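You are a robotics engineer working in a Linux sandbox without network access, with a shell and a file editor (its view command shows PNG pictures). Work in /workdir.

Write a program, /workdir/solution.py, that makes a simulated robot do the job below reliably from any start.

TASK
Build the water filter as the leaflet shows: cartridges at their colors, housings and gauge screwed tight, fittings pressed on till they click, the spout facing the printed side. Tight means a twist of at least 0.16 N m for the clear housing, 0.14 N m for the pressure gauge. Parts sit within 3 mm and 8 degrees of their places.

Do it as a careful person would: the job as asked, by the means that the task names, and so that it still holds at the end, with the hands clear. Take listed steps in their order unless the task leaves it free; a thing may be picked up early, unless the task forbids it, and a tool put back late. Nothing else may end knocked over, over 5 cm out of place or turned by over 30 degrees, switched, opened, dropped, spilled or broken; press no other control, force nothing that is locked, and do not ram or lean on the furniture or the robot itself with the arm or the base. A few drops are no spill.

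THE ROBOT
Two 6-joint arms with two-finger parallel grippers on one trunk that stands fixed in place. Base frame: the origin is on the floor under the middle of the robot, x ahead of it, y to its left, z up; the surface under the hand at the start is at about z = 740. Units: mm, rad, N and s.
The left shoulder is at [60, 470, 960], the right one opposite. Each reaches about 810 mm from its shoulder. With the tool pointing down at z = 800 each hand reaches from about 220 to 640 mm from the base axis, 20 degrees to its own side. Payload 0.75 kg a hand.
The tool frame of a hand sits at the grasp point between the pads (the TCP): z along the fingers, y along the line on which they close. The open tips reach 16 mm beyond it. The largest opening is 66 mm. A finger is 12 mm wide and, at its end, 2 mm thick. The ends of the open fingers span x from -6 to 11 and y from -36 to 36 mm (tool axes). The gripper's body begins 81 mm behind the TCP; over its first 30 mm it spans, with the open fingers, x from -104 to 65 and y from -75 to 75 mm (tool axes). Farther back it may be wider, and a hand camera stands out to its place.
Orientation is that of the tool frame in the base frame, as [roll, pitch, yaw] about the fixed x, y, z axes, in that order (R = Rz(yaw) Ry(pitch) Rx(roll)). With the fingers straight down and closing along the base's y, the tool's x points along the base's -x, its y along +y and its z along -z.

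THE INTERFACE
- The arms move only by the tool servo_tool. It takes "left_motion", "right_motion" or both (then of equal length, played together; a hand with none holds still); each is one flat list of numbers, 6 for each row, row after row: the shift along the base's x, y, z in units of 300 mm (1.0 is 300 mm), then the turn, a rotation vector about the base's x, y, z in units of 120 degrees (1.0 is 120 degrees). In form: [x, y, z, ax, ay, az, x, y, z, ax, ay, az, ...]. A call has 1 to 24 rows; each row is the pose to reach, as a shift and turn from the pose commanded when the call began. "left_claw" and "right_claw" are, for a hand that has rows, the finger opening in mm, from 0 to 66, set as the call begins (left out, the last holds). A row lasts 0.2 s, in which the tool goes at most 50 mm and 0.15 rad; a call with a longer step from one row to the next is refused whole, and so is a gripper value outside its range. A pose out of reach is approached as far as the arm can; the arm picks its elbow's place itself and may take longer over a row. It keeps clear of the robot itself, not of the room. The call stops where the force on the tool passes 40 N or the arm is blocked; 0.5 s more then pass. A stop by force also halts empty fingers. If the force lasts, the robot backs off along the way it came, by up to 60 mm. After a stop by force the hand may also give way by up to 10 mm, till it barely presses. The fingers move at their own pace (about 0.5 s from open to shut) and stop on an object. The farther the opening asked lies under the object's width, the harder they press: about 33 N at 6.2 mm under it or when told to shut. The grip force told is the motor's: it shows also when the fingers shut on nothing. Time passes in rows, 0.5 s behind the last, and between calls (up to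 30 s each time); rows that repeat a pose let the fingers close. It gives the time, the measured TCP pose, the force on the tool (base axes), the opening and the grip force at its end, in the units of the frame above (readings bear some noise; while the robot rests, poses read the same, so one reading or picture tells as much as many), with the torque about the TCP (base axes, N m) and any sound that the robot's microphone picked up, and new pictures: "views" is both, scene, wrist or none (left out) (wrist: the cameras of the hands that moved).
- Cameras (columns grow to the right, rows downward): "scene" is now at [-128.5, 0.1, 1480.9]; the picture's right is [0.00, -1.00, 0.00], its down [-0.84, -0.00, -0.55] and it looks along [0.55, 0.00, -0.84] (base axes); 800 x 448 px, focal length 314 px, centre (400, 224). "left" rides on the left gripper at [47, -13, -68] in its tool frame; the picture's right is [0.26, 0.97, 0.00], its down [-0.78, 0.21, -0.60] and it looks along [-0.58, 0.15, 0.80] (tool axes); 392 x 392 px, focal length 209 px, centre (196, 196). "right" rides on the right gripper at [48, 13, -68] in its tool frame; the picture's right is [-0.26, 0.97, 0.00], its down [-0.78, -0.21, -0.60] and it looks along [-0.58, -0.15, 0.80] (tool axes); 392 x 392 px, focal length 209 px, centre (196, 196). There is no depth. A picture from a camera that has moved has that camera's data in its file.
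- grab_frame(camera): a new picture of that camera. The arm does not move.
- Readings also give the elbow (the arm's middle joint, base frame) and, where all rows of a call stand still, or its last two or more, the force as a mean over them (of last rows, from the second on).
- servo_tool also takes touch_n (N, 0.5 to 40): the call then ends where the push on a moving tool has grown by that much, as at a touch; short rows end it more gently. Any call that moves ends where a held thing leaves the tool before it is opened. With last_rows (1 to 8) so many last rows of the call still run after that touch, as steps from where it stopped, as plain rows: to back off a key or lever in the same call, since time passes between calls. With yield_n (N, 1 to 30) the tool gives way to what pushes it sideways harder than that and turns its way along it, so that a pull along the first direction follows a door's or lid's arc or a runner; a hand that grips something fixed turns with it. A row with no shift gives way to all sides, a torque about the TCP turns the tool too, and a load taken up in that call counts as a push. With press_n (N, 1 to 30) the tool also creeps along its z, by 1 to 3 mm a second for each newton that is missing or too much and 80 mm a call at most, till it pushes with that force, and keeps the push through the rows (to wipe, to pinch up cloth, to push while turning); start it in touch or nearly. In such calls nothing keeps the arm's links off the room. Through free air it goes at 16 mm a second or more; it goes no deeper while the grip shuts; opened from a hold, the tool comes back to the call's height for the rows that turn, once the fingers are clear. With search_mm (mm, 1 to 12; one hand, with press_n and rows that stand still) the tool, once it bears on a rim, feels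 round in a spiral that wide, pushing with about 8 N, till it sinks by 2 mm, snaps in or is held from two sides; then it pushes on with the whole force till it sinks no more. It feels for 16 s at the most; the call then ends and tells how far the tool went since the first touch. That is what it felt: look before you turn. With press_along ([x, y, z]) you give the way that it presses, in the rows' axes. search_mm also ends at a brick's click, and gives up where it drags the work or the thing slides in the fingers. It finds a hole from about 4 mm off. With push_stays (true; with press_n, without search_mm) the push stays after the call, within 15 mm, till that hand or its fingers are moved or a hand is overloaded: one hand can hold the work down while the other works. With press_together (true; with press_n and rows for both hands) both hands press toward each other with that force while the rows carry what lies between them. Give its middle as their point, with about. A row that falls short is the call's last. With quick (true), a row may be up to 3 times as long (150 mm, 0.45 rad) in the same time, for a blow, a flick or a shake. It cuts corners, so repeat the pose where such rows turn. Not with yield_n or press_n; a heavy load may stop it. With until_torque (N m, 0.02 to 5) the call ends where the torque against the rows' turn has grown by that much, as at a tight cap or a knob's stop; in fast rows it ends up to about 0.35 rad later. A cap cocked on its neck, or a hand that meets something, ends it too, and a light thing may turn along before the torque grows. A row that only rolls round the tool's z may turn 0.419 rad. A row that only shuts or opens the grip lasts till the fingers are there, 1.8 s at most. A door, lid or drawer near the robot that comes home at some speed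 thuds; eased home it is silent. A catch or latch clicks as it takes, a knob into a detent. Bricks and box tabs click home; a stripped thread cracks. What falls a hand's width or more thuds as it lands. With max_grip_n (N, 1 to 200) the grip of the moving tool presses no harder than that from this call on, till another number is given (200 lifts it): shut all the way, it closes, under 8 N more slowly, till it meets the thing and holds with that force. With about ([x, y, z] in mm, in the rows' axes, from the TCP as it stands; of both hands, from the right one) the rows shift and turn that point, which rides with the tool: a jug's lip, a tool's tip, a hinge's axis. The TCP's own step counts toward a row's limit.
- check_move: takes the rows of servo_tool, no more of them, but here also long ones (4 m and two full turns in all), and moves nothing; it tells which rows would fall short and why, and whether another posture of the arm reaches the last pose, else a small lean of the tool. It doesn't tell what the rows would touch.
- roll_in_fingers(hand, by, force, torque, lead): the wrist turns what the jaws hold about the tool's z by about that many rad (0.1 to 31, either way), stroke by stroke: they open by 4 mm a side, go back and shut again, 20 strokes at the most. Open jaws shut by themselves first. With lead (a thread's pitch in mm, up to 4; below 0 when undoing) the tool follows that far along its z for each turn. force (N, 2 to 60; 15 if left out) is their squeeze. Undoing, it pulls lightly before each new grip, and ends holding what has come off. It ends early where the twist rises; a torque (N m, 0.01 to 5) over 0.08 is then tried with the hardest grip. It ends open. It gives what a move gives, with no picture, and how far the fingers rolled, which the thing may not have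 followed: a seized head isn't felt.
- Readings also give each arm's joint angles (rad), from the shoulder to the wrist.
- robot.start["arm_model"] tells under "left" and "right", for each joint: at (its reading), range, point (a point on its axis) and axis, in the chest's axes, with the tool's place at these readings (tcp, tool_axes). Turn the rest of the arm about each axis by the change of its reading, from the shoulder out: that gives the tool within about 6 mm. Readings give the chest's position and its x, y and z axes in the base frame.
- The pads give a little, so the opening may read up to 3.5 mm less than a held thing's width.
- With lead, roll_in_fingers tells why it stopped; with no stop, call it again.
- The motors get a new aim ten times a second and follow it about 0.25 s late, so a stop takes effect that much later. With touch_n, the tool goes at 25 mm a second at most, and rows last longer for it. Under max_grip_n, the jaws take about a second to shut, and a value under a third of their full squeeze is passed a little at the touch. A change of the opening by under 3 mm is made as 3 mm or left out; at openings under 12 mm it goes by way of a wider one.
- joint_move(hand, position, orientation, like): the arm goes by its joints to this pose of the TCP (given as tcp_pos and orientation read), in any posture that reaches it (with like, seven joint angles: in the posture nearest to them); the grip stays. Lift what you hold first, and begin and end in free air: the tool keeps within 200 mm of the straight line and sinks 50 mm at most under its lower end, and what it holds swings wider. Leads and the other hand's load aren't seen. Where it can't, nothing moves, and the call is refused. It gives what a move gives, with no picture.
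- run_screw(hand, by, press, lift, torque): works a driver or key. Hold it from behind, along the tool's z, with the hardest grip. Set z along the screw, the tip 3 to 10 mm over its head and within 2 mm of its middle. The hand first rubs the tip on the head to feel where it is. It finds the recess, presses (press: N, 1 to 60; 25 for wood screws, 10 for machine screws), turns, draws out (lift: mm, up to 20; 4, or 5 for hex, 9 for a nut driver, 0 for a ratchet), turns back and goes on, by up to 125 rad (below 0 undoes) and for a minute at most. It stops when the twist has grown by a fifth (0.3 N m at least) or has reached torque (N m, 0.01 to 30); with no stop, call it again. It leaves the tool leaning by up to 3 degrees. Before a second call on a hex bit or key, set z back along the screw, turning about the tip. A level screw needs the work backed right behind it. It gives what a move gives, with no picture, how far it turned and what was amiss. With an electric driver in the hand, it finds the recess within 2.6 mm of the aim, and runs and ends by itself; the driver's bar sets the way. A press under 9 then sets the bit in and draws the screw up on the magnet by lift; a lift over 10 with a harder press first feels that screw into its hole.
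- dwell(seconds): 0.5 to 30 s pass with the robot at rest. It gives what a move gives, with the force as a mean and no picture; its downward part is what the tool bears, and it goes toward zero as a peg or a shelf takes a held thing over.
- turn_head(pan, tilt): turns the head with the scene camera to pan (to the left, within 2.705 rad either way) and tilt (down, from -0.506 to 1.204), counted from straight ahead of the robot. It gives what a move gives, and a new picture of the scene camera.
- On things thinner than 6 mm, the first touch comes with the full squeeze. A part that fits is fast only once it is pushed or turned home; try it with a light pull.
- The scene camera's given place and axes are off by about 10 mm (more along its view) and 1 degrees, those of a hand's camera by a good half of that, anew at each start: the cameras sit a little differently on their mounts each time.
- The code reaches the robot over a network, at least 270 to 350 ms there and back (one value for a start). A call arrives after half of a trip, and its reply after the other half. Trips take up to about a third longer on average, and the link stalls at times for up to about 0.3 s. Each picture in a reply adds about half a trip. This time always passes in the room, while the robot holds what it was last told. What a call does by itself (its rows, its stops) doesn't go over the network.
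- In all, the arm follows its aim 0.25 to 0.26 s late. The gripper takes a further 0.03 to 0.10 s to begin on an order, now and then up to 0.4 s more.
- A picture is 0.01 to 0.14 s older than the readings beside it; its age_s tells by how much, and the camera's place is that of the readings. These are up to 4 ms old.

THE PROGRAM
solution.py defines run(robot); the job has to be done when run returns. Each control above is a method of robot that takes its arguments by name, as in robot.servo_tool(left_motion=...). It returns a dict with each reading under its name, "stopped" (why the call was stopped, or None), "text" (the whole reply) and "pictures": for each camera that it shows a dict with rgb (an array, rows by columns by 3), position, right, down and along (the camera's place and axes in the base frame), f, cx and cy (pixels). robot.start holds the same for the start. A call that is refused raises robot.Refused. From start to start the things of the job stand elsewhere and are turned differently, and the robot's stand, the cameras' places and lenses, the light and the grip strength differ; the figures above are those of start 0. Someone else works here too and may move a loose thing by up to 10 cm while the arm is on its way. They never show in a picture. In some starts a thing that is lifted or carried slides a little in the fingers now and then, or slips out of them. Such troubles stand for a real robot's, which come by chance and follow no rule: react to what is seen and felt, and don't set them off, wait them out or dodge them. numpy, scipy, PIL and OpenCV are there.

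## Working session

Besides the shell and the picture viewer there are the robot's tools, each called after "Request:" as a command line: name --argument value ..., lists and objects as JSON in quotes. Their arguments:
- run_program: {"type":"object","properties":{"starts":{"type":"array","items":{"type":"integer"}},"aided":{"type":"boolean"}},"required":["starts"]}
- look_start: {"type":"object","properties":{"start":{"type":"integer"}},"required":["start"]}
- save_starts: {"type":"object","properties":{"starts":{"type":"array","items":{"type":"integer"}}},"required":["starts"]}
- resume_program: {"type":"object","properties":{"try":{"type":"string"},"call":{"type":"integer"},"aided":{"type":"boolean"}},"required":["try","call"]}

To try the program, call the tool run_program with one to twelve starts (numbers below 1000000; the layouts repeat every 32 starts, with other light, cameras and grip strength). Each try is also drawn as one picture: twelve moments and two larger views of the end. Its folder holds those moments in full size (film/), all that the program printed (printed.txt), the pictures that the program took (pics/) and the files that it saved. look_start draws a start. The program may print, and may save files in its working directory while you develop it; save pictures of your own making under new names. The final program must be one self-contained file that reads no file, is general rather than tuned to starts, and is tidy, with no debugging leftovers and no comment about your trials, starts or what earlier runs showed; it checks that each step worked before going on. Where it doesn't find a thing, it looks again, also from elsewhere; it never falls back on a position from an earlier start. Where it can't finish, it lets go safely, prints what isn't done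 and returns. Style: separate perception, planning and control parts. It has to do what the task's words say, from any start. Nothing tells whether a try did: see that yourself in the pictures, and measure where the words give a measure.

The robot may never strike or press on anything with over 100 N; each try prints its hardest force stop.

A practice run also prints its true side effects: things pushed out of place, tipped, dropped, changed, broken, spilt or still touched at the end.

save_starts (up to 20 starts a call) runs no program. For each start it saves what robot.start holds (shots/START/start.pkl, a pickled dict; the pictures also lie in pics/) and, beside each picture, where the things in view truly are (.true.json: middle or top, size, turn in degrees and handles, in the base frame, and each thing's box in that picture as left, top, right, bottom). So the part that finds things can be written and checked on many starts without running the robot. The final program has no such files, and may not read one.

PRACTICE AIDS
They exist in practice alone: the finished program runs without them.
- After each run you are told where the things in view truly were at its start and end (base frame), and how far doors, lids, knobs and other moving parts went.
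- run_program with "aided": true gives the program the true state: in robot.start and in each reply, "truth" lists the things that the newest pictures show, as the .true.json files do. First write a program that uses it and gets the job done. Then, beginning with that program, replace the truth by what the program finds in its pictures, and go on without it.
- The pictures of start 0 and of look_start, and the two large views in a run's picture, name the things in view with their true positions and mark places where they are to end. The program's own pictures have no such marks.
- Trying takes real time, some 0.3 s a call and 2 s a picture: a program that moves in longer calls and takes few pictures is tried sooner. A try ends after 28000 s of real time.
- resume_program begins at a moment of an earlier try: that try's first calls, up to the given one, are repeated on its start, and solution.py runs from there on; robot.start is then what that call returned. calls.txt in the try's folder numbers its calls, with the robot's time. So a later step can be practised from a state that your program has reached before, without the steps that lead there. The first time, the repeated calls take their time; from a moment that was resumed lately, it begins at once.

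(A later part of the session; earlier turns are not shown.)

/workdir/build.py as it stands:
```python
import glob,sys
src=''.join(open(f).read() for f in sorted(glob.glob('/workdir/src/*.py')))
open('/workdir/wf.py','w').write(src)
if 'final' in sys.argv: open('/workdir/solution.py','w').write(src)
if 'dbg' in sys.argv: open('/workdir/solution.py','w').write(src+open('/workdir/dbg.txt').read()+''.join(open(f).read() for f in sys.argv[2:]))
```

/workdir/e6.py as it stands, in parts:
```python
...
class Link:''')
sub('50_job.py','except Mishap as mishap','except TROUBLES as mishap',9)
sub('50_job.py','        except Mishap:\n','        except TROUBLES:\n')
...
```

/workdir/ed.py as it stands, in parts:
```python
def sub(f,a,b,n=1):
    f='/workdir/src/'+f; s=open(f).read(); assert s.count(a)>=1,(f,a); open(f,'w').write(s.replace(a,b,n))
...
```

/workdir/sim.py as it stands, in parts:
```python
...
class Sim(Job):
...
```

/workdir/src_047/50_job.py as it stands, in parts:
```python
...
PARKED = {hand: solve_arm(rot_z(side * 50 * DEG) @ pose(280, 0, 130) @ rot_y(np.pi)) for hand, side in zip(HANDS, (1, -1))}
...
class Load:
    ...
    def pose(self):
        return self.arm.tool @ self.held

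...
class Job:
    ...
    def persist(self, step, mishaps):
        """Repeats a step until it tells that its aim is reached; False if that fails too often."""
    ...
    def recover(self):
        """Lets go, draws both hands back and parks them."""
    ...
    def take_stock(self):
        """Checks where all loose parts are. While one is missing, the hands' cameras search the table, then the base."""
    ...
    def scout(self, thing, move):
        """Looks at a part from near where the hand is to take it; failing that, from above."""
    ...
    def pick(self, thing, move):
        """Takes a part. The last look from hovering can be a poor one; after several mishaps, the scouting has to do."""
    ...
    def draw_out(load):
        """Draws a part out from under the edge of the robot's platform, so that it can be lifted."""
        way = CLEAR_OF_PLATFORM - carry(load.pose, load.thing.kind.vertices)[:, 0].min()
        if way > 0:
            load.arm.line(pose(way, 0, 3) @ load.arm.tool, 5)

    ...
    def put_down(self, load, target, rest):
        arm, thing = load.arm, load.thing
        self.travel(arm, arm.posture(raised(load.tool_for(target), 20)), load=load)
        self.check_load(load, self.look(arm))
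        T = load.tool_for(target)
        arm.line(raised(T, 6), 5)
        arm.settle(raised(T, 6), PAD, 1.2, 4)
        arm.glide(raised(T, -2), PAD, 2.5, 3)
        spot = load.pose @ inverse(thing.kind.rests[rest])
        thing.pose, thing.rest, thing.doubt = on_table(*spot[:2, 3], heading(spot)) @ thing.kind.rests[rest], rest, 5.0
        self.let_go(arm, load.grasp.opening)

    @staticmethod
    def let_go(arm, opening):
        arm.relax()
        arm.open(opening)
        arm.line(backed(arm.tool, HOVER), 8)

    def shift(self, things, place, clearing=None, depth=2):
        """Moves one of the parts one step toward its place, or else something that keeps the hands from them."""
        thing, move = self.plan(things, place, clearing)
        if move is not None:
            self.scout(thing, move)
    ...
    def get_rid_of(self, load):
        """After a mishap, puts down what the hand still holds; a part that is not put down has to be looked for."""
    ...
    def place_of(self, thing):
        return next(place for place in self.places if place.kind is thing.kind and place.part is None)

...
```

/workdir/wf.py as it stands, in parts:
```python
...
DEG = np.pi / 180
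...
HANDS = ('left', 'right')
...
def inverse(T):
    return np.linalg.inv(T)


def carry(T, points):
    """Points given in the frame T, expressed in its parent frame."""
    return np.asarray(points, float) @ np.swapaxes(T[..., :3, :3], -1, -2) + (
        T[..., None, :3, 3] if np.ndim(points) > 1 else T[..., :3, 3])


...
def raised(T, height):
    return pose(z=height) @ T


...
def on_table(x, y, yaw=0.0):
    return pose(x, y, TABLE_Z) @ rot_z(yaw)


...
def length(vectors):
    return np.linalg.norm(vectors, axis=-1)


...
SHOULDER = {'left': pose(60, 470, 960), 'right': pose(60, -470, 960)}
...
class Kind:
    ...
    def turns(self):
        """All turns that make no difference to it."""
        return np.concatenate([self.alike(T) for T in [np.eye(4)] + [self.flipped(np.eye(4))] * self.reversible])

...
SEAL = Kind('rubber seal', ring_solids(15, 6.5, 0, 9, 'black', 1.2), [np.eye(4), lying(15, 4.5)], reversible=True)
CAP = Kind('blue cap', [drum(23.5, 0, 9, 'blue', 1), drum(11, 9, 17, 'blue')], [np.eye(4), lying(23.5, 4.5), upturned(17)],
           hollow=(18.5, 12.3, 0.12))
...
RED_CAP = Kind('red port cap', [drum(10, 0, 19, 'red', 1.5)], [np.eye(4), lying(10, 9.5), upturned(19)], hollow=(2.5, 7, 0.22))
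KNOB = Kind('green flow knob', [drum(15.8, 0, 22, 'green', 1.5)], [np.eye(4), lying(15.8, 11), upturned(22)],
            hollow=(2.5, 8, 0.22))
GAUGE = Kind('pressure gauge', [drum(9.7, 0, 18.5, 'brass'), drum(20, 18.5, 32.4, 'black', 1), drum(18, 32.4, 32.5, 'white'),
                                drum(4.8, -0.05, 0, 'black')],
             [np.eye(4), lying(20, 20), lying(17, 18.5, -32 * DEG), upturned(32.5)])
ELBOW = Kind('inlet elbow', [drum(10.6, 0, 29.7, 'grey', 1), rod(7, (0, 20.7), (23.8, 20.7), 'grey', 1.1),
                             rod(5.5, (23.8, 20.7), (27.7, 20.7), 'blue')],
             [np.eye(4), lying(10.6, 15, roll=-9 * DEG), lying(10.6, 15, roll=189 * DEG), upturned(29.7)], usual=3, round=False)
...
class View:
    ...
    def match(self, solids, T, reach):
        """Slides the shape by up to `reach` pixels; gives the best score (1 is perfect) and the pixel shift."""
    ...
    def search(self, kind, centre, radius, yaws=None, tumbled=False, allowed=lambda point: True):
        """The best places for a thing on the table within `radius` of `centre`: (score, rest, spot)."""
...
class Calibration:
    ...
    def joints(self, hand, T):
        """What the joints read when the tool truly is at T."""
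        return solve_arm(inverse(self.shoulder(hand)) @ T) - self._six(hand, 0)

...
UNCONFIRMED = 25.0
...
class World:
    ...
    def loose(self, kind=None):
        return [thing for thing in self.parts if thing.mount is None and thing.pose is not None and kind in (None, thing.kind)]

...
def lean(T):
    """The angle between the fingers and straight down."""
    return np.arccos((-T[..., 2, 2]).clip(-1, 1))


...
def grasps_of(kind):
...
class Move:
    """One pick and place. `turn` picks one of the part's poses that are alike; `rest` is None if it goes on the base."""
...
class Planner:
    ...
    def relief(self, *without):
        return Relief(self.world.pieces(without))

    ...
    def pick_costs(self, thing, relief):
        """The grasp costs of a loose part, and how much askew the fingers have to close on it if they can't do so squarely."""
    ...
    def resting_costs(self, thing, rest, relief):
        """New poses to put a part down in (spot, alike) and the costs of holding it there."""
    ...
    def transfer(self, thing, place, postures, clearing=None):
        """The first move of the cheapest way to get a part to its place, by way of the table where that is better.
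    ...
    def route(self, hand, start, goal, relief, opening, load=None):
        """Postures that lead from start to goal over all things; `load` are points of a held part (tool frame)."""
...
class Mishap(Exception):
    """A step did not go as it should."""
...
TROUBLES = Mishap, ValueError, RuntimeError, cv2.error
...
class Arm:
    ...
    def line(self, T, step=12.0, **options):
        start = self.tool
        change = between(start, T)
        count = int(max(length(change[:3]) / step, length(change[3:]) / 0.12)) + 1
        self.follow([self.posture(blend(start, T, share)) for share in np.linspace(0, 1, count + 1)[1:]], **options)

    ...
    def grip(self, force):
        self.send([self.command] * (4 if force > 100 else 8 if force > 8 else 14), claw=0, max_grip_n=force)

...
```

View /workdir/runs/048_start133/film.png

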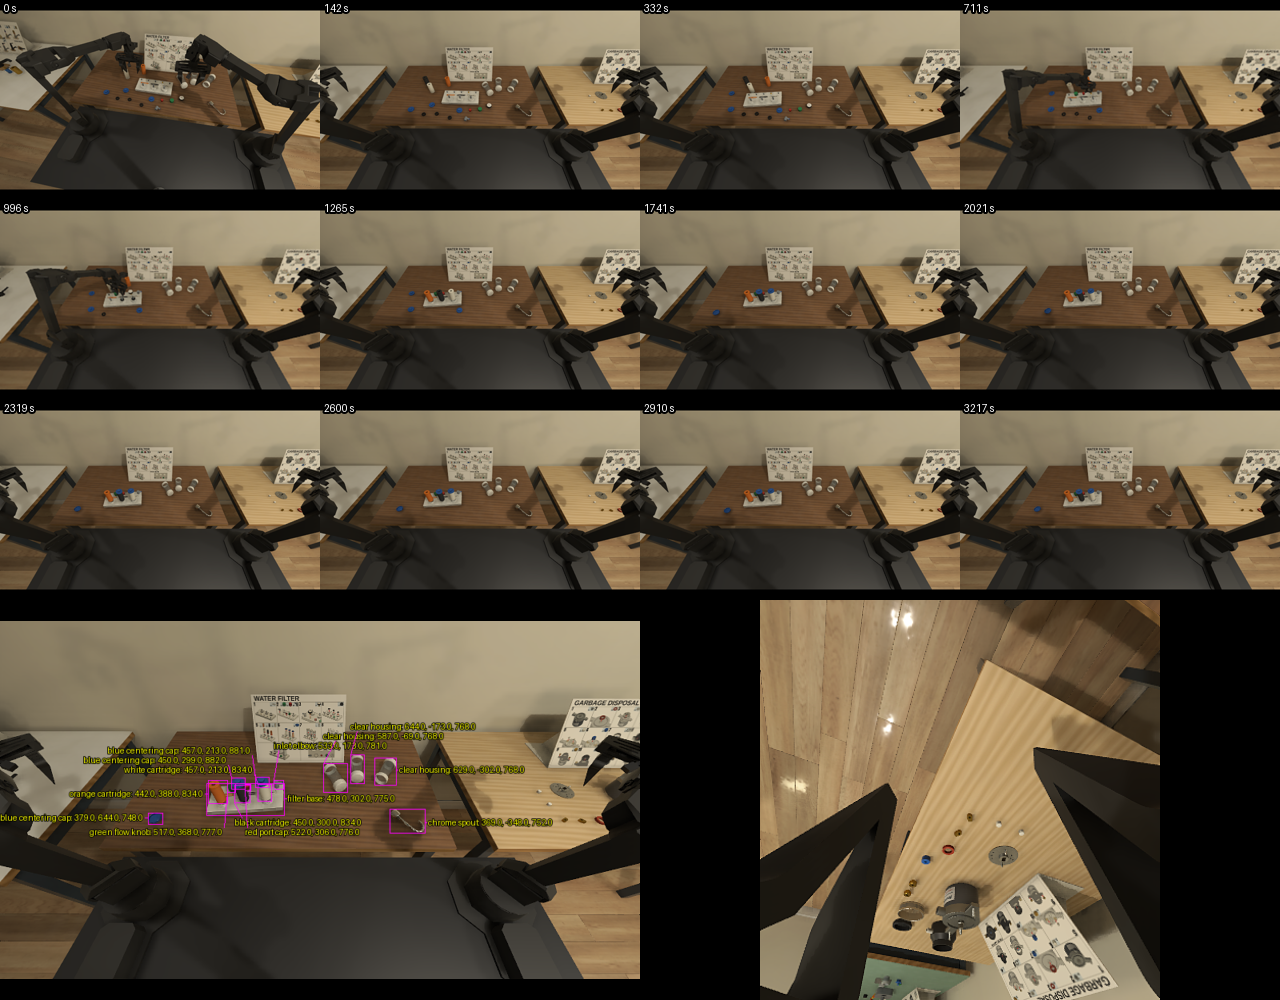

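```bash
cd /workdir; ls runs/048_start133; ls runs/048_start133/pics | wc -l; ls runs/048_start133/pics | grep png | tail -130 | tr '\n' ' '; head -5 runs/048_start133/calls.txt; grep -n turn_head runs/048_start133/calls.txt | tail -32 | tr '\n' ';'
```

```text
calls.txt
film
film.png
pics
printed.txt
solution.py
504
1521_left.png 1523_left.png 1525_left.png 1537_left.png 153_left.png 1552_scene.png 1554_left.png 1557_left.png 1559_left.png 1561_left.png 156_left.png 1572_left.png 1590_scene.png 1593_left.png 1595_left.png 1597_left.png 1599_left.png 1607_left.png 166_left.png 176_scene.png 178_left.png 180_left.png 191_left.png 218_left.png 244_left.png 256_left.png 260_scene.png 263_left.png 265_left.png 277_left.png 302_left.png 311_left.png 314_scene.png 317_left.png 319_left.png 328_left.png 351_left.png 365_left.png 368_scene.png 371_left.png 373_left.png 381_left.png 399_left.png 403_left.png 406_left.png 481_left.png 485_scene.png 487_left.png 489_left.png 495_left.png 513_left.png 518_left.png 521_scene.png 523_left.png 525_left.png 532_left.png 551_left.png 556_left.png 559_scene.png 561_left.png 563_left.png 572_left.png 587_left.png 591_left.png 595_scene.png 597_left.png 599_left.png 608_left.png 634_left.png 639_left.png 641_left.png 644_scene.png 646_left.png 648_left.png 655_left.png 683_left.png 687_left.png 691_scene.png 693_left.png 695_left.png 705_left.png 725_left.png 729_left.png 732_scene.png 734_left.png 736_left.png 751_scene.png 754_left.png 756_left.png 758_left.png 761_left.png 763_left.png 771_left.png 794_left.png 808_left.png 812_left.png 815_scene.png 818_left.png 820_left.png 829_left.png 849_left.png 853_left.png 856_scene.png 858_left.png 860_left.png 868_left.png 880_scene.png 883_left.png 887_left.png 889_left.png 891_left.png 897_scene.png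 900_left.png 904_left.png 908_left.png 910_left.png 917_left.png 933_scene.png 936_left.png 940_left.png 943_left.png 945_left.png 955_left.png 966_scene.png 968_left.png 971_left.png 973_left.png 975_left.png 986_left.png 999_scene.png 1 0.9 s joint_move
2 2.0 s joint_move
3 5.7 s servo_tool
4 6.8 s joint_move
5 11.9 s servo_tool
477:477 944.2 s turn_head;514:514 1004.0 s turn_head;549:549 1062.5 s turn_head;597:597 1136.7 s turn_head;643:643 1203.7 s turn_head;684:684 1265.0 s turn_head;703:703 1298.6 s turn_head;766:766 1401.5 s turn_head;807:807 1467.7 s turn_head;831:831 1522.3 s turn_head;848:848 1572.1 s turn_head;883:883 1661.0 s turn_head;916:916 1741.4 s turn_head;949:949 1815.5 s turn_head;979:979 1882.7 s turn_head;1009:1009 1956.5 s turn_head;1039:1039 2021.5 s turn_head;1074:1074 2106.7 s turn_head;1106:1106 2176.7 s turn_head;1139:1139 2248.5 s turn_head;1171:1171 2319.5 s turn_head;1204:1204 2395.2 s turn_head;1229:1229 2451.0 s turn_head;1262:1262 2534.6 s turn_head;1292:1292 2600.4 s turn_head;1318:1318 2656.1 s turn_head;1357:1357 2742.8 s turn_head;1393:1393 2826.3 s turn_head;1429:1429 2910.4 s turn_head;1466:1466 2995.7 s turn_head;1502:1502 3066.6 s turn_head;1540:1540 3146.3 s turn_head;
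```

```bash
cd /workdir && cat > t111.py <<'E'
import glob,cv2,sys,numpy as np,re
r,a,b=sys.argv[1],int(sys.argv[2]),int(sys.argv[3]); cols=int(sys.argv[4]) if len(sys.argv)>4 else 6
F=sorted((int(re.search(r'/(\d+)_\w+\.png',f).group(1)),f) for f in glob.glob('runs/%s/pics/*.png'%r))
ims=[];S=1500//cols
for n,f in F:
    if a<=n<=b and 'scene' not in f:
        im=cv2.resize(cv2.imread(f)[::-1,::-1],(S,S),interpolation=cv2.INTER_AREA); cv2.putText(im,f.split('/')[-1][:-4],(3,14),0,.5,(0,255,255)); ims.append(im)
while len(ims)%cols: ims.append(np.zeros_like(ims[0]))
cv2.imwrite('v/a.png',np.vstack([np.hstack(ims[i:i+cols]) for i in range(0,len(ims),cols)]))
E
python3 t111.py 048_start133 855 1065; cat runs/048_start133/pics/968_left.json
```

```text
{"position": [421.4, 585.2, 1066.8], "right": [0.1744, -0.9605, -0.2171], "down": [-0.9847, -0.1679, -0.0482], "along": [0.0098, 0.222, -0.975], "f": 208.6, "cx": 196.0, "cy": 196.0, "age_s": 0.091}
```

View /workdir/v/a.png

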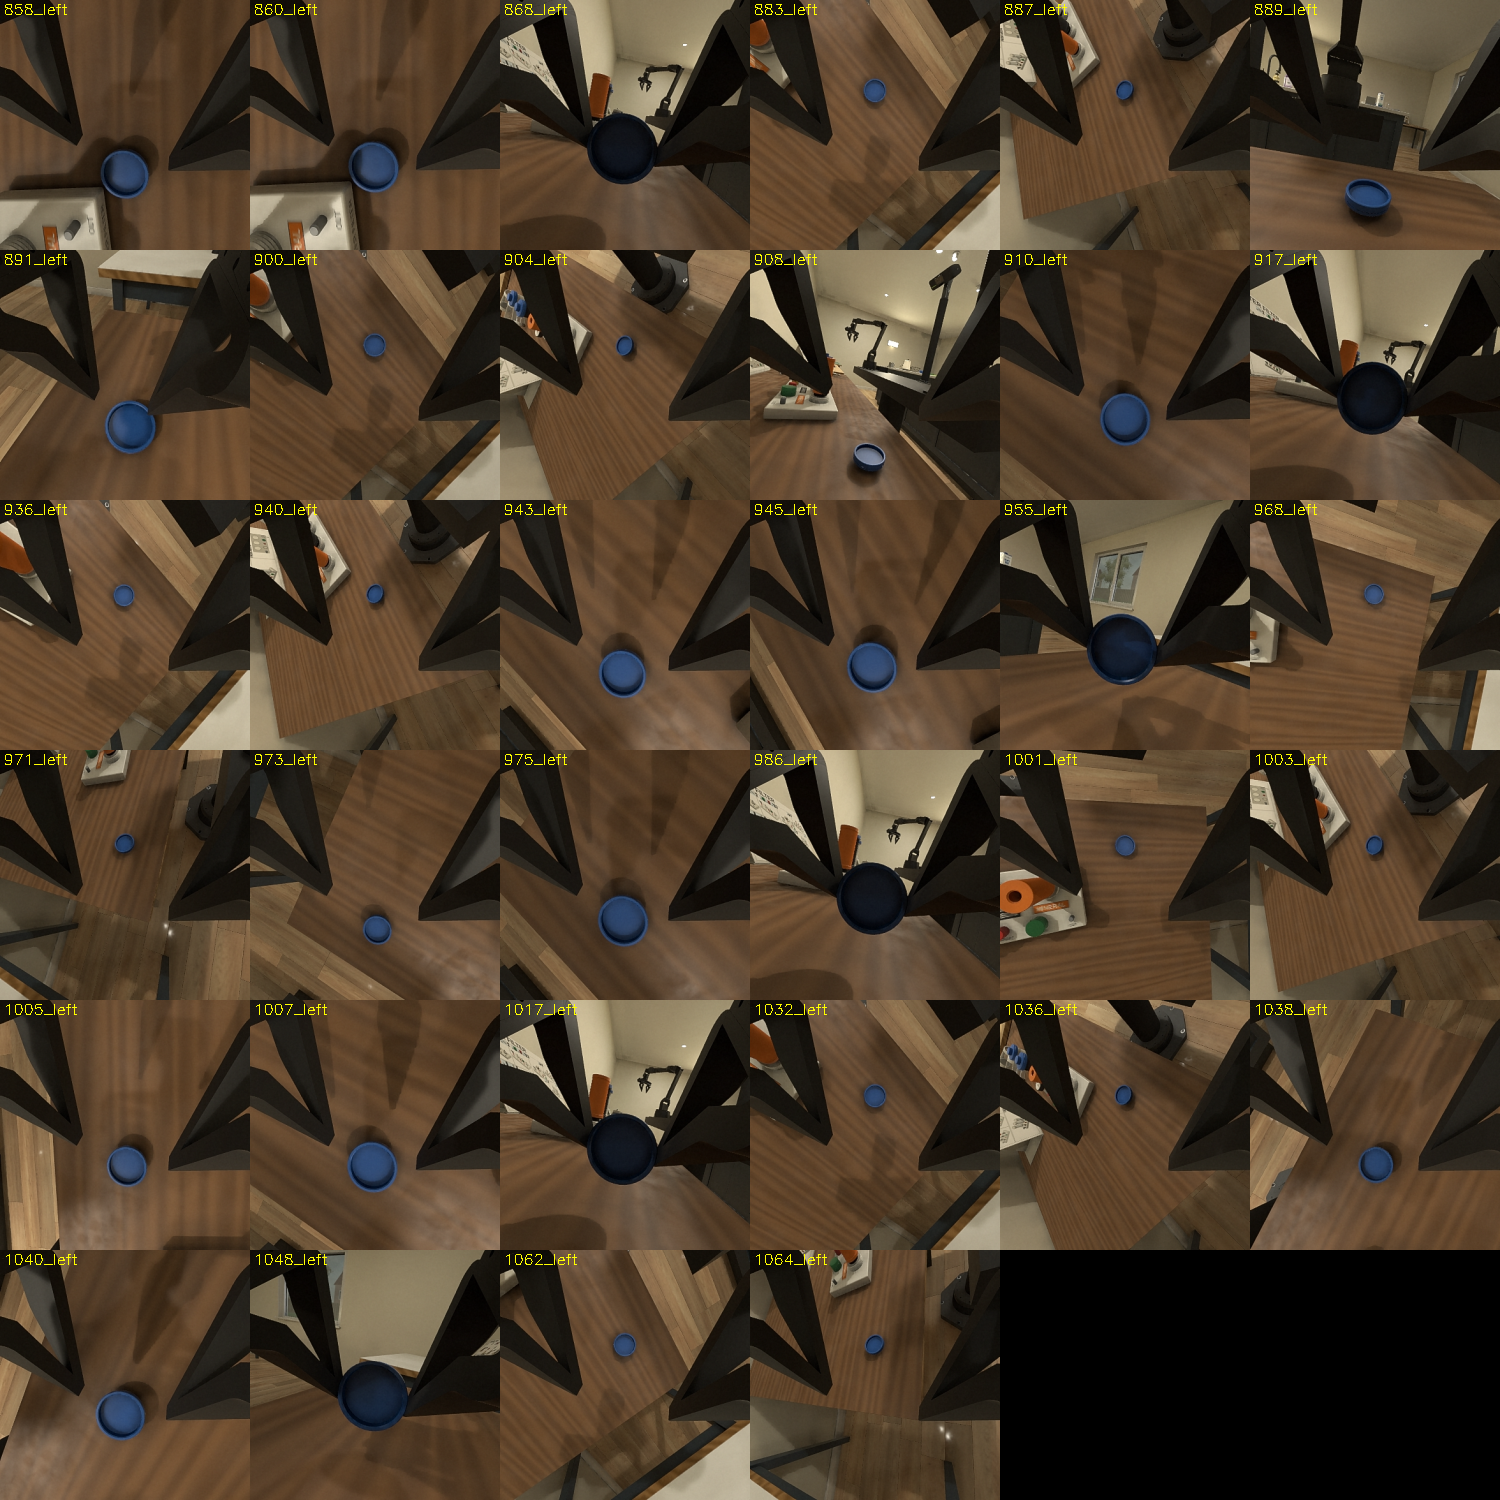

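```bash
cd /workdir && sed -n 56,200p src/30_space.py; cat x_drop.py
```

```text
    def room(self, T, opening):
        """For each tool pose: 0 if the hand would touch on its way in, 1 if it just fits, up to 3 if it has plenty of room."""
        grades = np.zeros(len(T), int)
        for first in range(0, len(T), 500):
            batch = T[first:first + 500].astype(np.float32)
            fingers, body = carry(batch, finger_points(round(opening))), carry(batch, APPROACH_POINTS)
            fits = self.clear(fingers, 2.5, 1.2) & self.clear(body, 8, 6)
            grades[first:first + 500] = fits * (1 + self.clear(fingers, 8) * 1 + self.clear(body, 22, 14))
        return grades


def posture_cost(q):
    """How poorly the arm works in these postures; infinite beyond its limits and near its singular ones."""
    shoulder, elbow, wrist = q[..., 1], q[..., 2], q[..., 4]
    usable = ((q > JOINT_LOW + 0.1) & (q < JOINT_HIGH - (0.1, 0.025, 0.35, 0.1, 0.1, 0.1))).all(-1) & (elbow > 0.48) & (wrist > 0.33)
    cost = (3 * (0.95 - elbow).clip(0) ** 2 + 2 * (0.7 - wrist).clip(0) ** 2 + (wrist - 1.7).clip(0)
            + 15 * (shoulder - 1.1).clip(0) + 0.2 * q[..., 3] ** 2 + 0.02 * q[..., 5] ** 2)
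    return np.where(usable, cost, np.inf)


def lean(T):
    """The angle between the fingers and straight down."""
    return np.arccos((-T[..., 2, 2]).clip(-1, 1))


def swivelled(T, angle):
    """Tool poses turned about the vertical through their pads."""
    pads = pose(*np.moveaxis(carry(T, PAD), -1, 0))
    return pads @ rot_z(angle) @ inverse(pads) @ T if angle else T


@dataclass(eq=False)
class Grasp:
    """A way to hold a part: the tool's pose in the part's frame, and whether it serves to put the part in place."""
    tool: np.ndarray
    width: float
    opening: float
    force: float
    final: bool


def spares_hand(kind, tool):
    """Whether the part stays clear of the hand's body when the tool is at this pose in the part's frame."""
    points = np.c_[carry(inverse(tool), kind.skin), np.ones(len(kind.skin))]
    return all((points @ solid.planes.T).max(1).min() > 5 for solid in HAND_BODY)


def pinches(kind, site, width, tilts, final=(-20, 45), floor=None, force=200.0, spare=8.0):
    """Grasps that close along the y axis of `site` and tilt about it. `floor` is a surface under the fingertips."""
    grasps = []
    for tilt in tilts:
        reach = 5.4 * np.cos(tilt * DEG) + 4.9 * abs(np.sin(tilt * DEG))
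        rise = 0 if floor is None else max(0, floor + 1.8 + reach - site[2, 3])
        tool = site @ pose(z=rise) @ rot_y(np.pi - tilt * DEG) @ pose(*-PAD)
        if spares_hand(kind, tool):
            grasps.append(Grasp(tool, width, min(width + 2 * spare, MAX_OPENING), force,
                                final is not None and final[0] <= tilt <= final[1]))
    return grasps


@cache
def grasps_of(kind):
    upright, any_tilt, sides = (-50, -45, -40, -35, *range(-30, 61, 10)), range(-170, 181, 10), (0, np.pi)
    if kind is SEAL:
        return (pinches(kind, pose(z=5), 30, upright, floor=0, force=5)
                + pinches(kind, pose(z=4), 30, [tilt for tilt in any_tilt if 60 < abs(tilt) < 150], None, force=5))
    if kind is CAP:
        return pinches(kind, pose(z=13), 22, upright, floor=9) + pinches(kind, pose(z=3.5), 47, any_tilt, None)
    if kind is HOUSING:
        return (pinches(kind, pose(z=119), 57.6, any_tilt, (-5, 25))
                + [grasp for z in (92, 62, 32, 9) for grasp in pinches(kind, pose(z=z), 56.5, any_tilt, None)])
    if kind is BASE:
        return [grasp for post in POSTS for turn in np.arange(0, 360, 15) * DEG
                for grasp in pinches(kind, pose(*post, 35) @ rot_z(turn), 46, range(0, 51, 10), floor=PLATE_TOP + 1.5)]
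    if kind is ELBOW:
        return [grasp for side in sides for grasp in
                pinches(kind, pose(z=20.7) @ rot_z(side), 21.2, upright)
                + pinches(kind, pose(z=14.8) @ rot_x(side + np.pi / 2), 29.7, any_tilt, None)
                + [grasp for roll in (-9 * DEG, 9 * DEG) for grasp in
                   pinches(kind, rot_z(roll) @ pose(8.6, 0, 20.7) @ rot_z(side + np.pi / 2), 38.4, any_tilt, None)]]
    if kind is SPOUT:
        tilts = [sign * tilt for sign in (-1, 1) for tilt in (45, 50, 55, 70, 85, 100, 115)]
        return [grasp for turn in CLEAR_OF_ARCH for grasp in
                pinches(kind, pose(z=16) @ rot_z(turn * DEG), 34, tilts if abs(turn) >= 75 else (45, 50), (40, 55), spare=11)]
    high, low, width = {GAUGE: (26, 8, 19.4), RED_CAP: (12, 7, 20), KNOB: (14, 8, 31.6)}.get(kind, (72, 45, 39.6))
    return (pinches(kind, pose(z=high), 2 * kind.radius, sorted({*upright, *any_tilt}))
            + pinches(kind, pose(z=low), width, [tilt for tilt in any_tilt if abs(tilt) > 35], None))


@cache
def pushes_of(kind):
    """Tool poses (part's frame) to push a fitting down with the fingertips, and the opening to come in with.

    Leaning fingers push with their rear corners; on the spout's hub they stand on both sides of the tube.
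    """
    top, opening, behind = (HUB_TOP + 1, 24.0, 3.0) if kind is SPOUT else (kind.height, 0.0, 0.0)
    tools = [pose(z=top) @ rot_z(turn * DEG) @ pose(-behind) @ rot_y(np.pi - tilt * DEG) @ pose(*-FINGERTIP) @ pose(-4.9 * (tilt > 0))
             for turn in (CLEAR_OF_ARCH if kind is SPOUT else range(0, 360, 15)) for tilt in (0, 10, 20, 30, 45, 50, 55)]
    return np.array([tool for tool in tools if spares_hand(kind, tool)]), opening

def SETUP(job):
    world, dice = job.world, np.random.default_rng(int(_os.getcwd().split('start')[-1]))
    def drop(kind, over_base):
        things = [t for t in world.loose(kind) if t.rest is not None and not hasattr(t, 'dropped')]
        if not things: return
        place = job.place_of(things[0])
        thing, move = job.plan(things, place, None)
        if move is None: return say('no move', kind.name)
        job.scout(thing, move)
        thing, move = job.plan([thing], place, None)
        if move is None: return say('no move', kind.name)
        before = [t['centre'] for t in job.link.overview()['truth'] if t['name'] == _NAMES.get(kind.name, kind.name)]
        load = job.pick(thing, move); arm = load.arm; thing.dropped = True
        goal = arm.posture(raised(load.tool_for(move.target), 20 if move.rest is not None else place.entry - place.release + 15))
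        way = job.planner.route(arm.hand, arm.q, goal, job.planner.relief(thing), arm.width, carry(load.held, kind.skin))
        rows = arm.subdivide([arm.q, *way])
        k = min(int(dice.integers(4, 9)), len(rows) - 3)
        if over_base:
            gaps = base_gaps(world.base.pose[None], np.array([(world.calibration.tool(arm.hand, q) @ load.held)[:3, 3] for q in rows]))[0]
            if gaps.min() < -15: k = min(int(np.flatnonzero(gaps < -15)[0]), len(rows) - 3)
        arm.follow(rows[:k])
        at = load.pose[:3, 3]
        arm.send([q + arm.edge(q, 0 * EVERY_JOINT) for q in rows[k:k + 2]], claw=min(66, arm.width + 10), max_grip_n=200)
        thing.pose = None
        job.recover()
        view = world.view(job.link.overview(), 'scene'); world.find_base(view); first = _S['pic']
        now = [t for t in _S['truth'] if t['name'] == _NAMES.get(kind.name, kind.name)]
        others = [carry(t.pose, (0, 0, kind.height / 2)) for t in world.loose(kind)]
        now = [t for t in now if all(length(np.array(t['centre']) - c) > 12 for c in others)]
        t = min(now, key=lambda t: length(np.array(t['centre'][:2]) - at[:2])) if now else None
        point = np.array(t['centre']) if t else np.r_[at[:2], TABLE_Z]
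        if point[2] < 700: return say('DROP', kind.name, 'fell off', at, point)
        thing.pose, thing.rest = on_table(*point[:2]), 0
        looks = [job.planner.overlook(point, (230, 330))] + job.planner.glances(point)[:1]
        thing.pose = None
        views = []
        for found in filter(None, looks):
            thing.pose = on_table(*point[:2]); job.travel(job.use(found[0]), found[1], 66); thing.pose = None
            views.append(job.look(job.arms[found[0]]))
        thing.pose, world.tumbled = on_table(*point[:2]), True
        ok = bool(views) and world.refine(views[0], thing, 70 if t is None else 30)
        say('DROP', kind.name, world.parts.index(thing), 'p%d-%d' % (first, _S['pic']), 'from', at, 'to', t and (t['centre'], t.get('tilt'), t['yaw']), 'gap %.0f' % base_gaps(world.base.pose[None], point[None])[0, 0], 'found', ok, thing.rest)
        world.tumbled = False; thing.doubt = 5
    def go():
        job.persist(job.survey, 3); job.persist(lambda: job.take_stock() or True, 3)
        _snap(job, job.places[0]); say('STOCK missing', [t.kind.name for t in world.missing()], [(t.kind.name, _terr(t.kind, t.pose)) for t in world.loose() if 'notruth' in _terr(t.kind, t.pose)])
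        kinds = [RED_CAP, KNOB, GAUGE, CAP, ELBOW, SEAL, CAP, CARTRIDGES[int(dice.integers(3))], HOUSING, SPOUT]
        for n, kind in enumerate(kinds + [[SEAL, CAP, HOUSING, *CARTRIDGES][k] for k in dice.permutation(6)[:2]]):
            try: drop(kind, n >= len(kinds) or dice.random() < 0.15)
            except Mishap as m: say('mishap', m); job.recover()
    job.run = go
```

```bash
cd /workdir && cat sim.py; cat ed.py
```

```text
from dv import *
import json
from types import SimpleNamespace as NS
LAY=pickle.load(open('layouts.pkl','rb'))
def fill(W,s):
    if s==13: [t for t in W.parts if t.kind is SPOUT][0].pose=None
    T=[t for f in glob.glob(f'runs/03*_start{s}/p00*.pkl') for t in pickle.load(open(f,'rb'))[0].get('truth',[])]
    if s==13: T=[t for l in data(13)[2:] for t in l['o']['truth']]
    for th in W.missing():
        for t in truths({'truth':T},th.kind):
            if all(o.pose is None or length(o.spot[:2,3]-t['centre'][:2])>25 for o in W.parts):
                th.rest=int(th.kind.usual>1); th.pose=on_table(*t['centre'][:2],t['yaw']*DEG)@th.kind.rests[th.rest]; th.doubt=3; break
class Sim(Job):
    def __init__(s,W):
        s.world=W; s.planner=Planner(W); s.places=leaflet_steps(); s.link=NS(clicked=False); s.log=[]; s.n=0
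        s.arms={h:NS(hand=h,q=PARKED[h],width=66) for h in HANDS}
        for a in s.arms.values(): a.follow=lambda way,claw=None,a=a: setattr(a,'q',way[-1])
    def posture(s,h,T):
        q=s.world.calibration.joints(h,T)
        if not ((q>JOINT_LOW)&(q<JOINT_HIGH)).all(): raise Mishap('reach')
        return q
    def survey(s): return True
    def take_stock(s): s.recover()
    def recover(s):
        for a in s.arms.values():
            try: s.park(a)
            except Mishap: s.log.append('NOPARK'); a.q=PARKED[a.hand]
    def park(s,a):
        if not s.is_parked(a): s.travel(a,PARKED[a.hand])
    def scout(s,t,m):
        q=s.planner.lookout(m.hand,t.pose@m.turn@m.grasp.tool,t)
        if q is None: s.log.append('nolook:'+t.kind.name)
        else: s.travel(s.use(m.hand),q,66)
    def pick(s,t,m):
        a=s.use(m.hand); T=t.pose@m.turn@m.grasp.tool
        s.travel(a,s.posture(m.hand,raised(backed(T,HOVER),4)),m.grasp.opening); a.q=s.posture(m.hand,T); a.width=m.grasp.width; s.n+=1
        s.log.append('%s:%s%.0f>%s'%(t.kind.name.split()[-1][:4],m.hand[0],m.cost,m.rest)); return Load(a,t,m.grasp,inverse(m.grasp.tool))
    def put_down(s,l,T,rest):
        a=l.arm; s.travel(a,s.posture(a.hand,raised(l.tool_for(T),20)),load=l); l.thing.pose,l.thing.rest=T,rest
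        sp=l.thing.spot; l.thing.pose=on_table(*sp[:2,3],heading(sp))@l.thing.kind.rests[rest]; a.q=s.posture(a.hand,backed(l.tool_for(T),HOVER)); a.width=l.grasp.opening
    def insert(s,l,p,turn):
        a=l.arm; s.travel(a,s.posture(a.hand,raised(l.tool_for(s.opening_of(p)@turn),15)),load=l)
        p.part,l.thing.mount=l.thing,p.seat; s.world.move_base(0,0); a.width=l.grasp.opening
        a.q=s.posture(a.hand,backed(l.tool_for(s.world.base.pose@p.mount(p.release)@turn),HOVER))
    def get_rid_of(s,l): pass
    def draw_out(s,l): pass
    def drag(s,way,h,g): s.world.move_base(0,0,way[-1]); s.log.append('drag')
    def verify(s,p):
        p.seen=True
        if len(s.planner.outlooks(carry(p.part.pose,p.kind.middle),200,35*DEG,2))<2: s.log.append('NOVIEW')
    def press_with_fingertips(s,p):
        if p.kind is SPOUT: s.true_up(p)
        tools,op=pushes_of(p.kind); p.fixed=True
        if s.planner.best_way(p.part.pose@tools[:,None],op,s.planner.relief(p.part),lean_weight=3.0) is None: s.log.append('NOPUSH')
    def true_up(s,p):
        for e in (-6,6):
            p.part.mount=p.seat@rot_z(e*DEG); f=s.planner.swivelling(p)
            s.log.append('NOTRUE' if f is None else 'q2=%.0f/%.0f'%(s.posture(f[0],s.world.base.pose@f[2]@f[1].tool)[1]/DEG,f[3]/DEG))
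        p.part.mount=p.seat
    def screw(s,p):
        h,op=SCREW_GRIPS[p.kind]; f=s.planner.screwing(carry(s.world.base.pose,(*p.xy,h)),op,s.planner.relief(p.part))
        if f is None: raise Mishap('no screw')
        p.fixed=True; p.part.mount=p.seat; s.world.move_base(0,0); s.log.append('s%d'%((f[2]-f[1])/DEG))
def world(n):
    W=restore(pickle.loads(pickle.dumps(LAY[n]))); fill(W,n); return W
if __name__=='__main__':
    for n in map(int,sys.argv[1:]):
        t0=time.time(); W=world(n); print('==',n,[t.kind.name for t in W.missing()]); j=Sim(W); j.run(); print('  ',j.n,' '.join(j.log),'%.0fs'%(time.time()-t0),flush=True)
def sub(f,a,b,n=1):
    f='/workdir/src/'+f; s=open(f).read(); assert s.count(a)>=1,(f,a); open(f,'w').write(s.replace(a,b,n))
def span(f,a,b,new):
    f='/workdir/src/'+f; s=open(f).read(); i=s.index(a); j=s.index(b,i) if b else len(s); open(f,'w').write(s[:i]+new+s[j:])
```

```bash
cd /workdir && grep -h '^DROP' runs/037_*/t.txt | python3 -c "
import sys,re,collections
D=collections.defaultdict(list)
for l in sys.stdin:
    m=re.match(r'DROP (\D+) .*to \(\[([^\]]*)\], ([^,]*),.*gap (-?\d+)',l)
    if m: D[m.group(1)].append('%s/z%.0f%s'%(m.group(3),float(m.group(2).split(',')[2]),'B' if int(m.group(4))<0 else ''))
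    else: print(l[:120].strip())
for k,v in D.items(): print(k,' '.join(v))
"; grep -h -E '  pick .* rest [123] ' runs/0[34]*/t.txt | grep -v -E 'elbow|housing|spout' | awk '{print $2,$3,$(NF-3)}' | sort | uniq -c; ls runs | grep 037
```

```text
DROP clear housing 3 p58-59 from [ 480.5 -271.8  901.7] to None gap 243 found True 1
DROP spout 12 p63-64 from [ 406.8 -331.3  878.1] to None gap 304 found False 0
DROP spout 12 p76-77 from [ 311.3 -487.9  819.2] to None gap 396 found True 1
DROP spout 12 p71-72 from [ 417.2 -142.7  858.5] to None gap -10 found True 1
DROP spout 12 p76-77 from [ 390.8 -428.9  834.2] to None gap 289 found False 0
DROP clear housing 3 p59-60 from [ 447.8 -391.   873.9] to None gap 352 found True 1
DROP spout 12 p64-65 from [ 305.5 -403.1  864.3] to None gap 403 found True 1
DROP spout 12 p72-73 from [ 421.9 -387.5  879.9] to None gap 199 found True 0
DROP clear housing 4 p68-69 from [ 664.3 -498.7  841.6] to None gap 400 found True 1
DROP spout 12 p73-74 from [ 466.9 -488.   802.6] to None gap 351 found True 2
DROP spout 12 p66-67 from [ 457.4 -495.8  878. ] to None gap 305 found False 0
DROP spout 12 p70-71 from [ 454.8 -313.2  864.2] to None gap 339 found True 1
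DROP spout 12 p60-61 from [ 454.6 -512.3  907.5] to None gap 432 found True 1
red port cap 180/z750 0/z749 90/z776B 0/z749 0/z749 0/z749 88/z750 0/z749 0/z749 0/z749 0/z749 88/z750
green flow knob 0/z751 0/z751 90/z756 90/z756 87/z756 0/z751 0/z751 0/z751 87/z756
pressure gauge 0/z756 0/z756 180/z756 0/z756 0/z756 93/z786B 180/z756 0/z756
blue cap 0/z748 0/z748 0/z748 0/z748 0/z748 12/z779B 0/z748 0/z748 0/z774B 0/z748 0/z748 0/z748 0/z748 0/z748 0/z748 0/z748 0/z748 0/z748 0/z748 0/z748 0/z748 0/z748 0/z774B 177/z749
orange cartridge 90/z760 0/z785 90/z760 90/z760 90/z760 90/z760 90/z760
clear housing 90/z769 90/z769 90/z769 0/z805 90/z769 90/z769 0/z805 90/z769 90/z769
spout 96/z752
rubber seal 0/z770B 0/z744 0/z770B 180/z744 0/z770B 0/z744 0/z744 0/z744 0/z744 180/z744 0/z744 0/z770B 180/z744 0/z744 0/z744
inlet elbow 91/z749 91/z749 91/z749 91/z749 91/z749 91/z749
white cartridge 90/z759 0/z785 90/z760 90/z760 90/z768
black cartridge 90/z760 90/z760 0/z785 90/z760 90/z760 90/z760
037_start18
037_start19
037_start20
037_start22
037_start23
037_start24
037_start25
037_start26
037_start29
037_start30
037_start31
037_start9
```

```bash
cd /workdir && python3 - <<'E'
from ed import *
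sub('50_job.py',"""rest, 5.0
        self.let_go(arm, load.grasp.opening)
""","""rest, 5.0
        if thing.kind is CAP and rest == 1:
            self.tip_over(arm, thing)
        self.let_go(arm, load.grasp.opening)

    @staticmethod
    def tip_over(arm, cap):
        \"\"\"A cap does not stay on its rim. Held lightly, it is tilted over its edge so far that it will settle upright.\"\"\"
        open_side = -cap.pose[:3, 2]
        arm.grip(3)
        arm.line(pose(*17 * open_side) @ raised(arm.tool, -4), 3)
        cap.pose, cap.rest, cap.doubt = on_table(*(cap.pose[:3, 3] + CAP.radius * open_side)[:2]), 0, UNCONFIRMED
""")
E
cat > x_flip.py <<'E'

def SETUP(job):
    world, P = job.world, job.planner
    def forced(thing, rest):
        around = P.relief(thing); picks, skew = P.pick_costs(thing, around); kind = thing.kind; grasps = grasps_of(kind)
        if skew: return None
        states, costs = P.resting_costs(thing, rest, around)
        puts = costs.reshape(-1, *picks.shape[1:]); tot = picks.min(0) + puts.min(0)
        for h, g in np.argwhere(np.isfinite(tot))[np.argsort(tot[np.isfinite(tot)])[:20]]:
            turn = kind.turns[picks[:, h, g].argmin()]; target = states.reshape(-1, 4, 4)[puts[:, h, g].argmin()]; tool = grasps[g].tool
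            if P.route(HANDS[h], *world.calibration.joints(HANDS[h], np.array([thing.pose @ turn, raised(target, 20)]) @ tool), around, grasps[g].width, carry(inverse(tool), kind.skin)) is not None:
                return Move(HANDS[h], grasps[g], turn, target, rest, tot[h, g])
    def put(thing, rest):
        job.take_stock()
        if thing.pose is None or thing.rest == rest: return True
        m = forced(thing, rest)
        if m is None: raise Mishap('X no forced move')
        job.scout(thing, m); m = forced(thing, rest)
        if m is None: raise Mishap('X no forced move')
        load = job.pick(thing, m)
        try: job.draw_out(load); job.put_down(load, m.target, rest)
        except TROUBLES: job.get_rid_of(load); raise
        return True
    def flip(kind, rests):
        things = sorted([t for t in world.loose(kind) if t.rest in range(kind.usual)], key=lambda t: min(abs(length(t.pose[:2, 3] - s[:2, 3]) - 430) for s in SHOULDER.values()))
        if not things: return
        thing = things[0]
        say('FLIP', kind.name, _at())
        job.tip_over = lambda *a: None
        ok = all(job.persist(lambda: put(thing, r), 2) for r in rests)
        del job.tip_over
        job.recover(); thing.pose, world.tumbled = None, True
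        job.persist(lambda: job.take_stock() or True, 2)
        say('FLIPPED', kind.name, ok, thing.rest, thing.pose is not None and _terr(kind, thing.pose), _at())
        def right():
            job.take_stock()
            if thing.pose is None: raise Mishap('X lost')
            say('RIGHTING', kind.name, thing.rest, _terr(kind, thing.pose), _at())
            if thing.rest in range(kind.usual): return True
            job.shift([thing], job.place_of(thing))
            right.n += 1
            if right.n > 4: raise Mishap('X loop')
        right.n = 0
        say('RIGHTED', kind.name, job.persist(right, 2), right.n, _at())
    def go():
        job.persist(job.survey, 3); job.persist(lambda: job.take_stock() or True, 3)
        k = int(_os.getcwd().split('start')[-1])
        flip(CAP, [1]); flip(GAUGE, [1, 3])
        flip(*[(KNOB, [1, 2]), (RED_CAP, [1, 2])][k % 2])
        flip(*[(ELBOW, [3]), (SEAL, [1]), (CAP, [1])][k % 3])
        job.recover()
    job.run = go
E
python3 build.py dbg x_flip.py; cat > t112.py <<'E'
from sim import *
for n in (0,5,9,20):
    W=world(n); j=Sim(W)
    for kind,rest in ((CAP,2),(GAUGE,3),(KNOB,2),(RED_CAP,2),(ELBOW,3),(SEAL,1)):
        th=W.loose(kind)[0]; sp=th.spot; old=th.pose,th.rest; th.rest=rest; th.pose=sp@kind.rests[rest]
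        t0=time.time(); m=j.planner.transfer(th,j.place_of(th),{h:PARKED[h] for h in HANDS})
        print(n,kind.name,None if m is None else (m.hand,m.rest,round(m.cost,1),m.grasp.width,round(lean(th.pose@m.turn@m.grasp.tool)/DEG),round(lean(m.target@m.grasp.tool)/DEG)),'%.1fs'%(time.time()-t0))
        th.pose,th.rest=old
E
python3 t112.py
```

```text
0 blue cap ('left', 1, np.float64(9.8), 47, 30, 60) 2.2s
0 pressure gauge ('right', 1, np.float64(10.4), 19.4, 40, 50) 5.2s
0 green flow knob ('right', 1, np.float64(10.2), 31.6, 40, 50) 2.6s
0 red port cap ('right', 1, np.float64(11.8), 20, 40, 50) 3.0s
0 inlet elbow None 0.6s
0 rubber seal ('left', 0, np.float64(6.5), 30, 52, 40) 0.5s
5 blue cap ('left', 1, np.float64(10.5), 47, 40, 50) 1.8s
5 pressure gauge ('right', 1, np.float64(10.0), 19.4, 40, 50) 3.2s
5 green flow knob ('right', 1, np.float64(10.0), 31.6, 50, 40) 2.7s
5 red port cap ('left', 1, np.float64(12.2), 20, 40, 50) 2.7s
5 inlet elbow ('left', 2, np.float64(15.0), 38.4, 40, 50) 6.2s
5 rubber seal ('left', 1, np.float64(7.5), 30, 0, 0) 1.1s
9 blue cap ('left', 2, np.float64(19.0), 47, 30, 30) 1.2s
9 pressure gauge ('right', 1, np.float64(12.0), 19.4, 40, 50) 2.5s
9 green flow knob ('right', 1, np.float64(11.2), 31.6, 30, 60) 1.9s
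9 red port cap ('right', 1, np.float64(12.4), 20, 40, 50) 2.1s
9 inlet elbow None 0.5s
9 rubber seal ('left', 1, np.float64(11.0), 30, 0, 0) 0.9s
20 blue cap ('left', 1, np.float64(9.8), 47, 30, 60) 1.8s
20 pressure gauge ('right', 1, np.float64(10.4), 19.4, 40, 50) 3.6s
20 green flow knob ('left', 1, np.float64(10.9), 31.6, 30, 60) 2.4s
20 red port cap ('right', 1, np.float64(13.8), 20, 40, 50) 2.9s
20 inlet elbow ('left', 3, np.float64(12.6), 38.4, 0, 0) 6.9s
20 rubber seal ('left', 1, np.float64(7.3), 30, 0, 0) 1.0s
```

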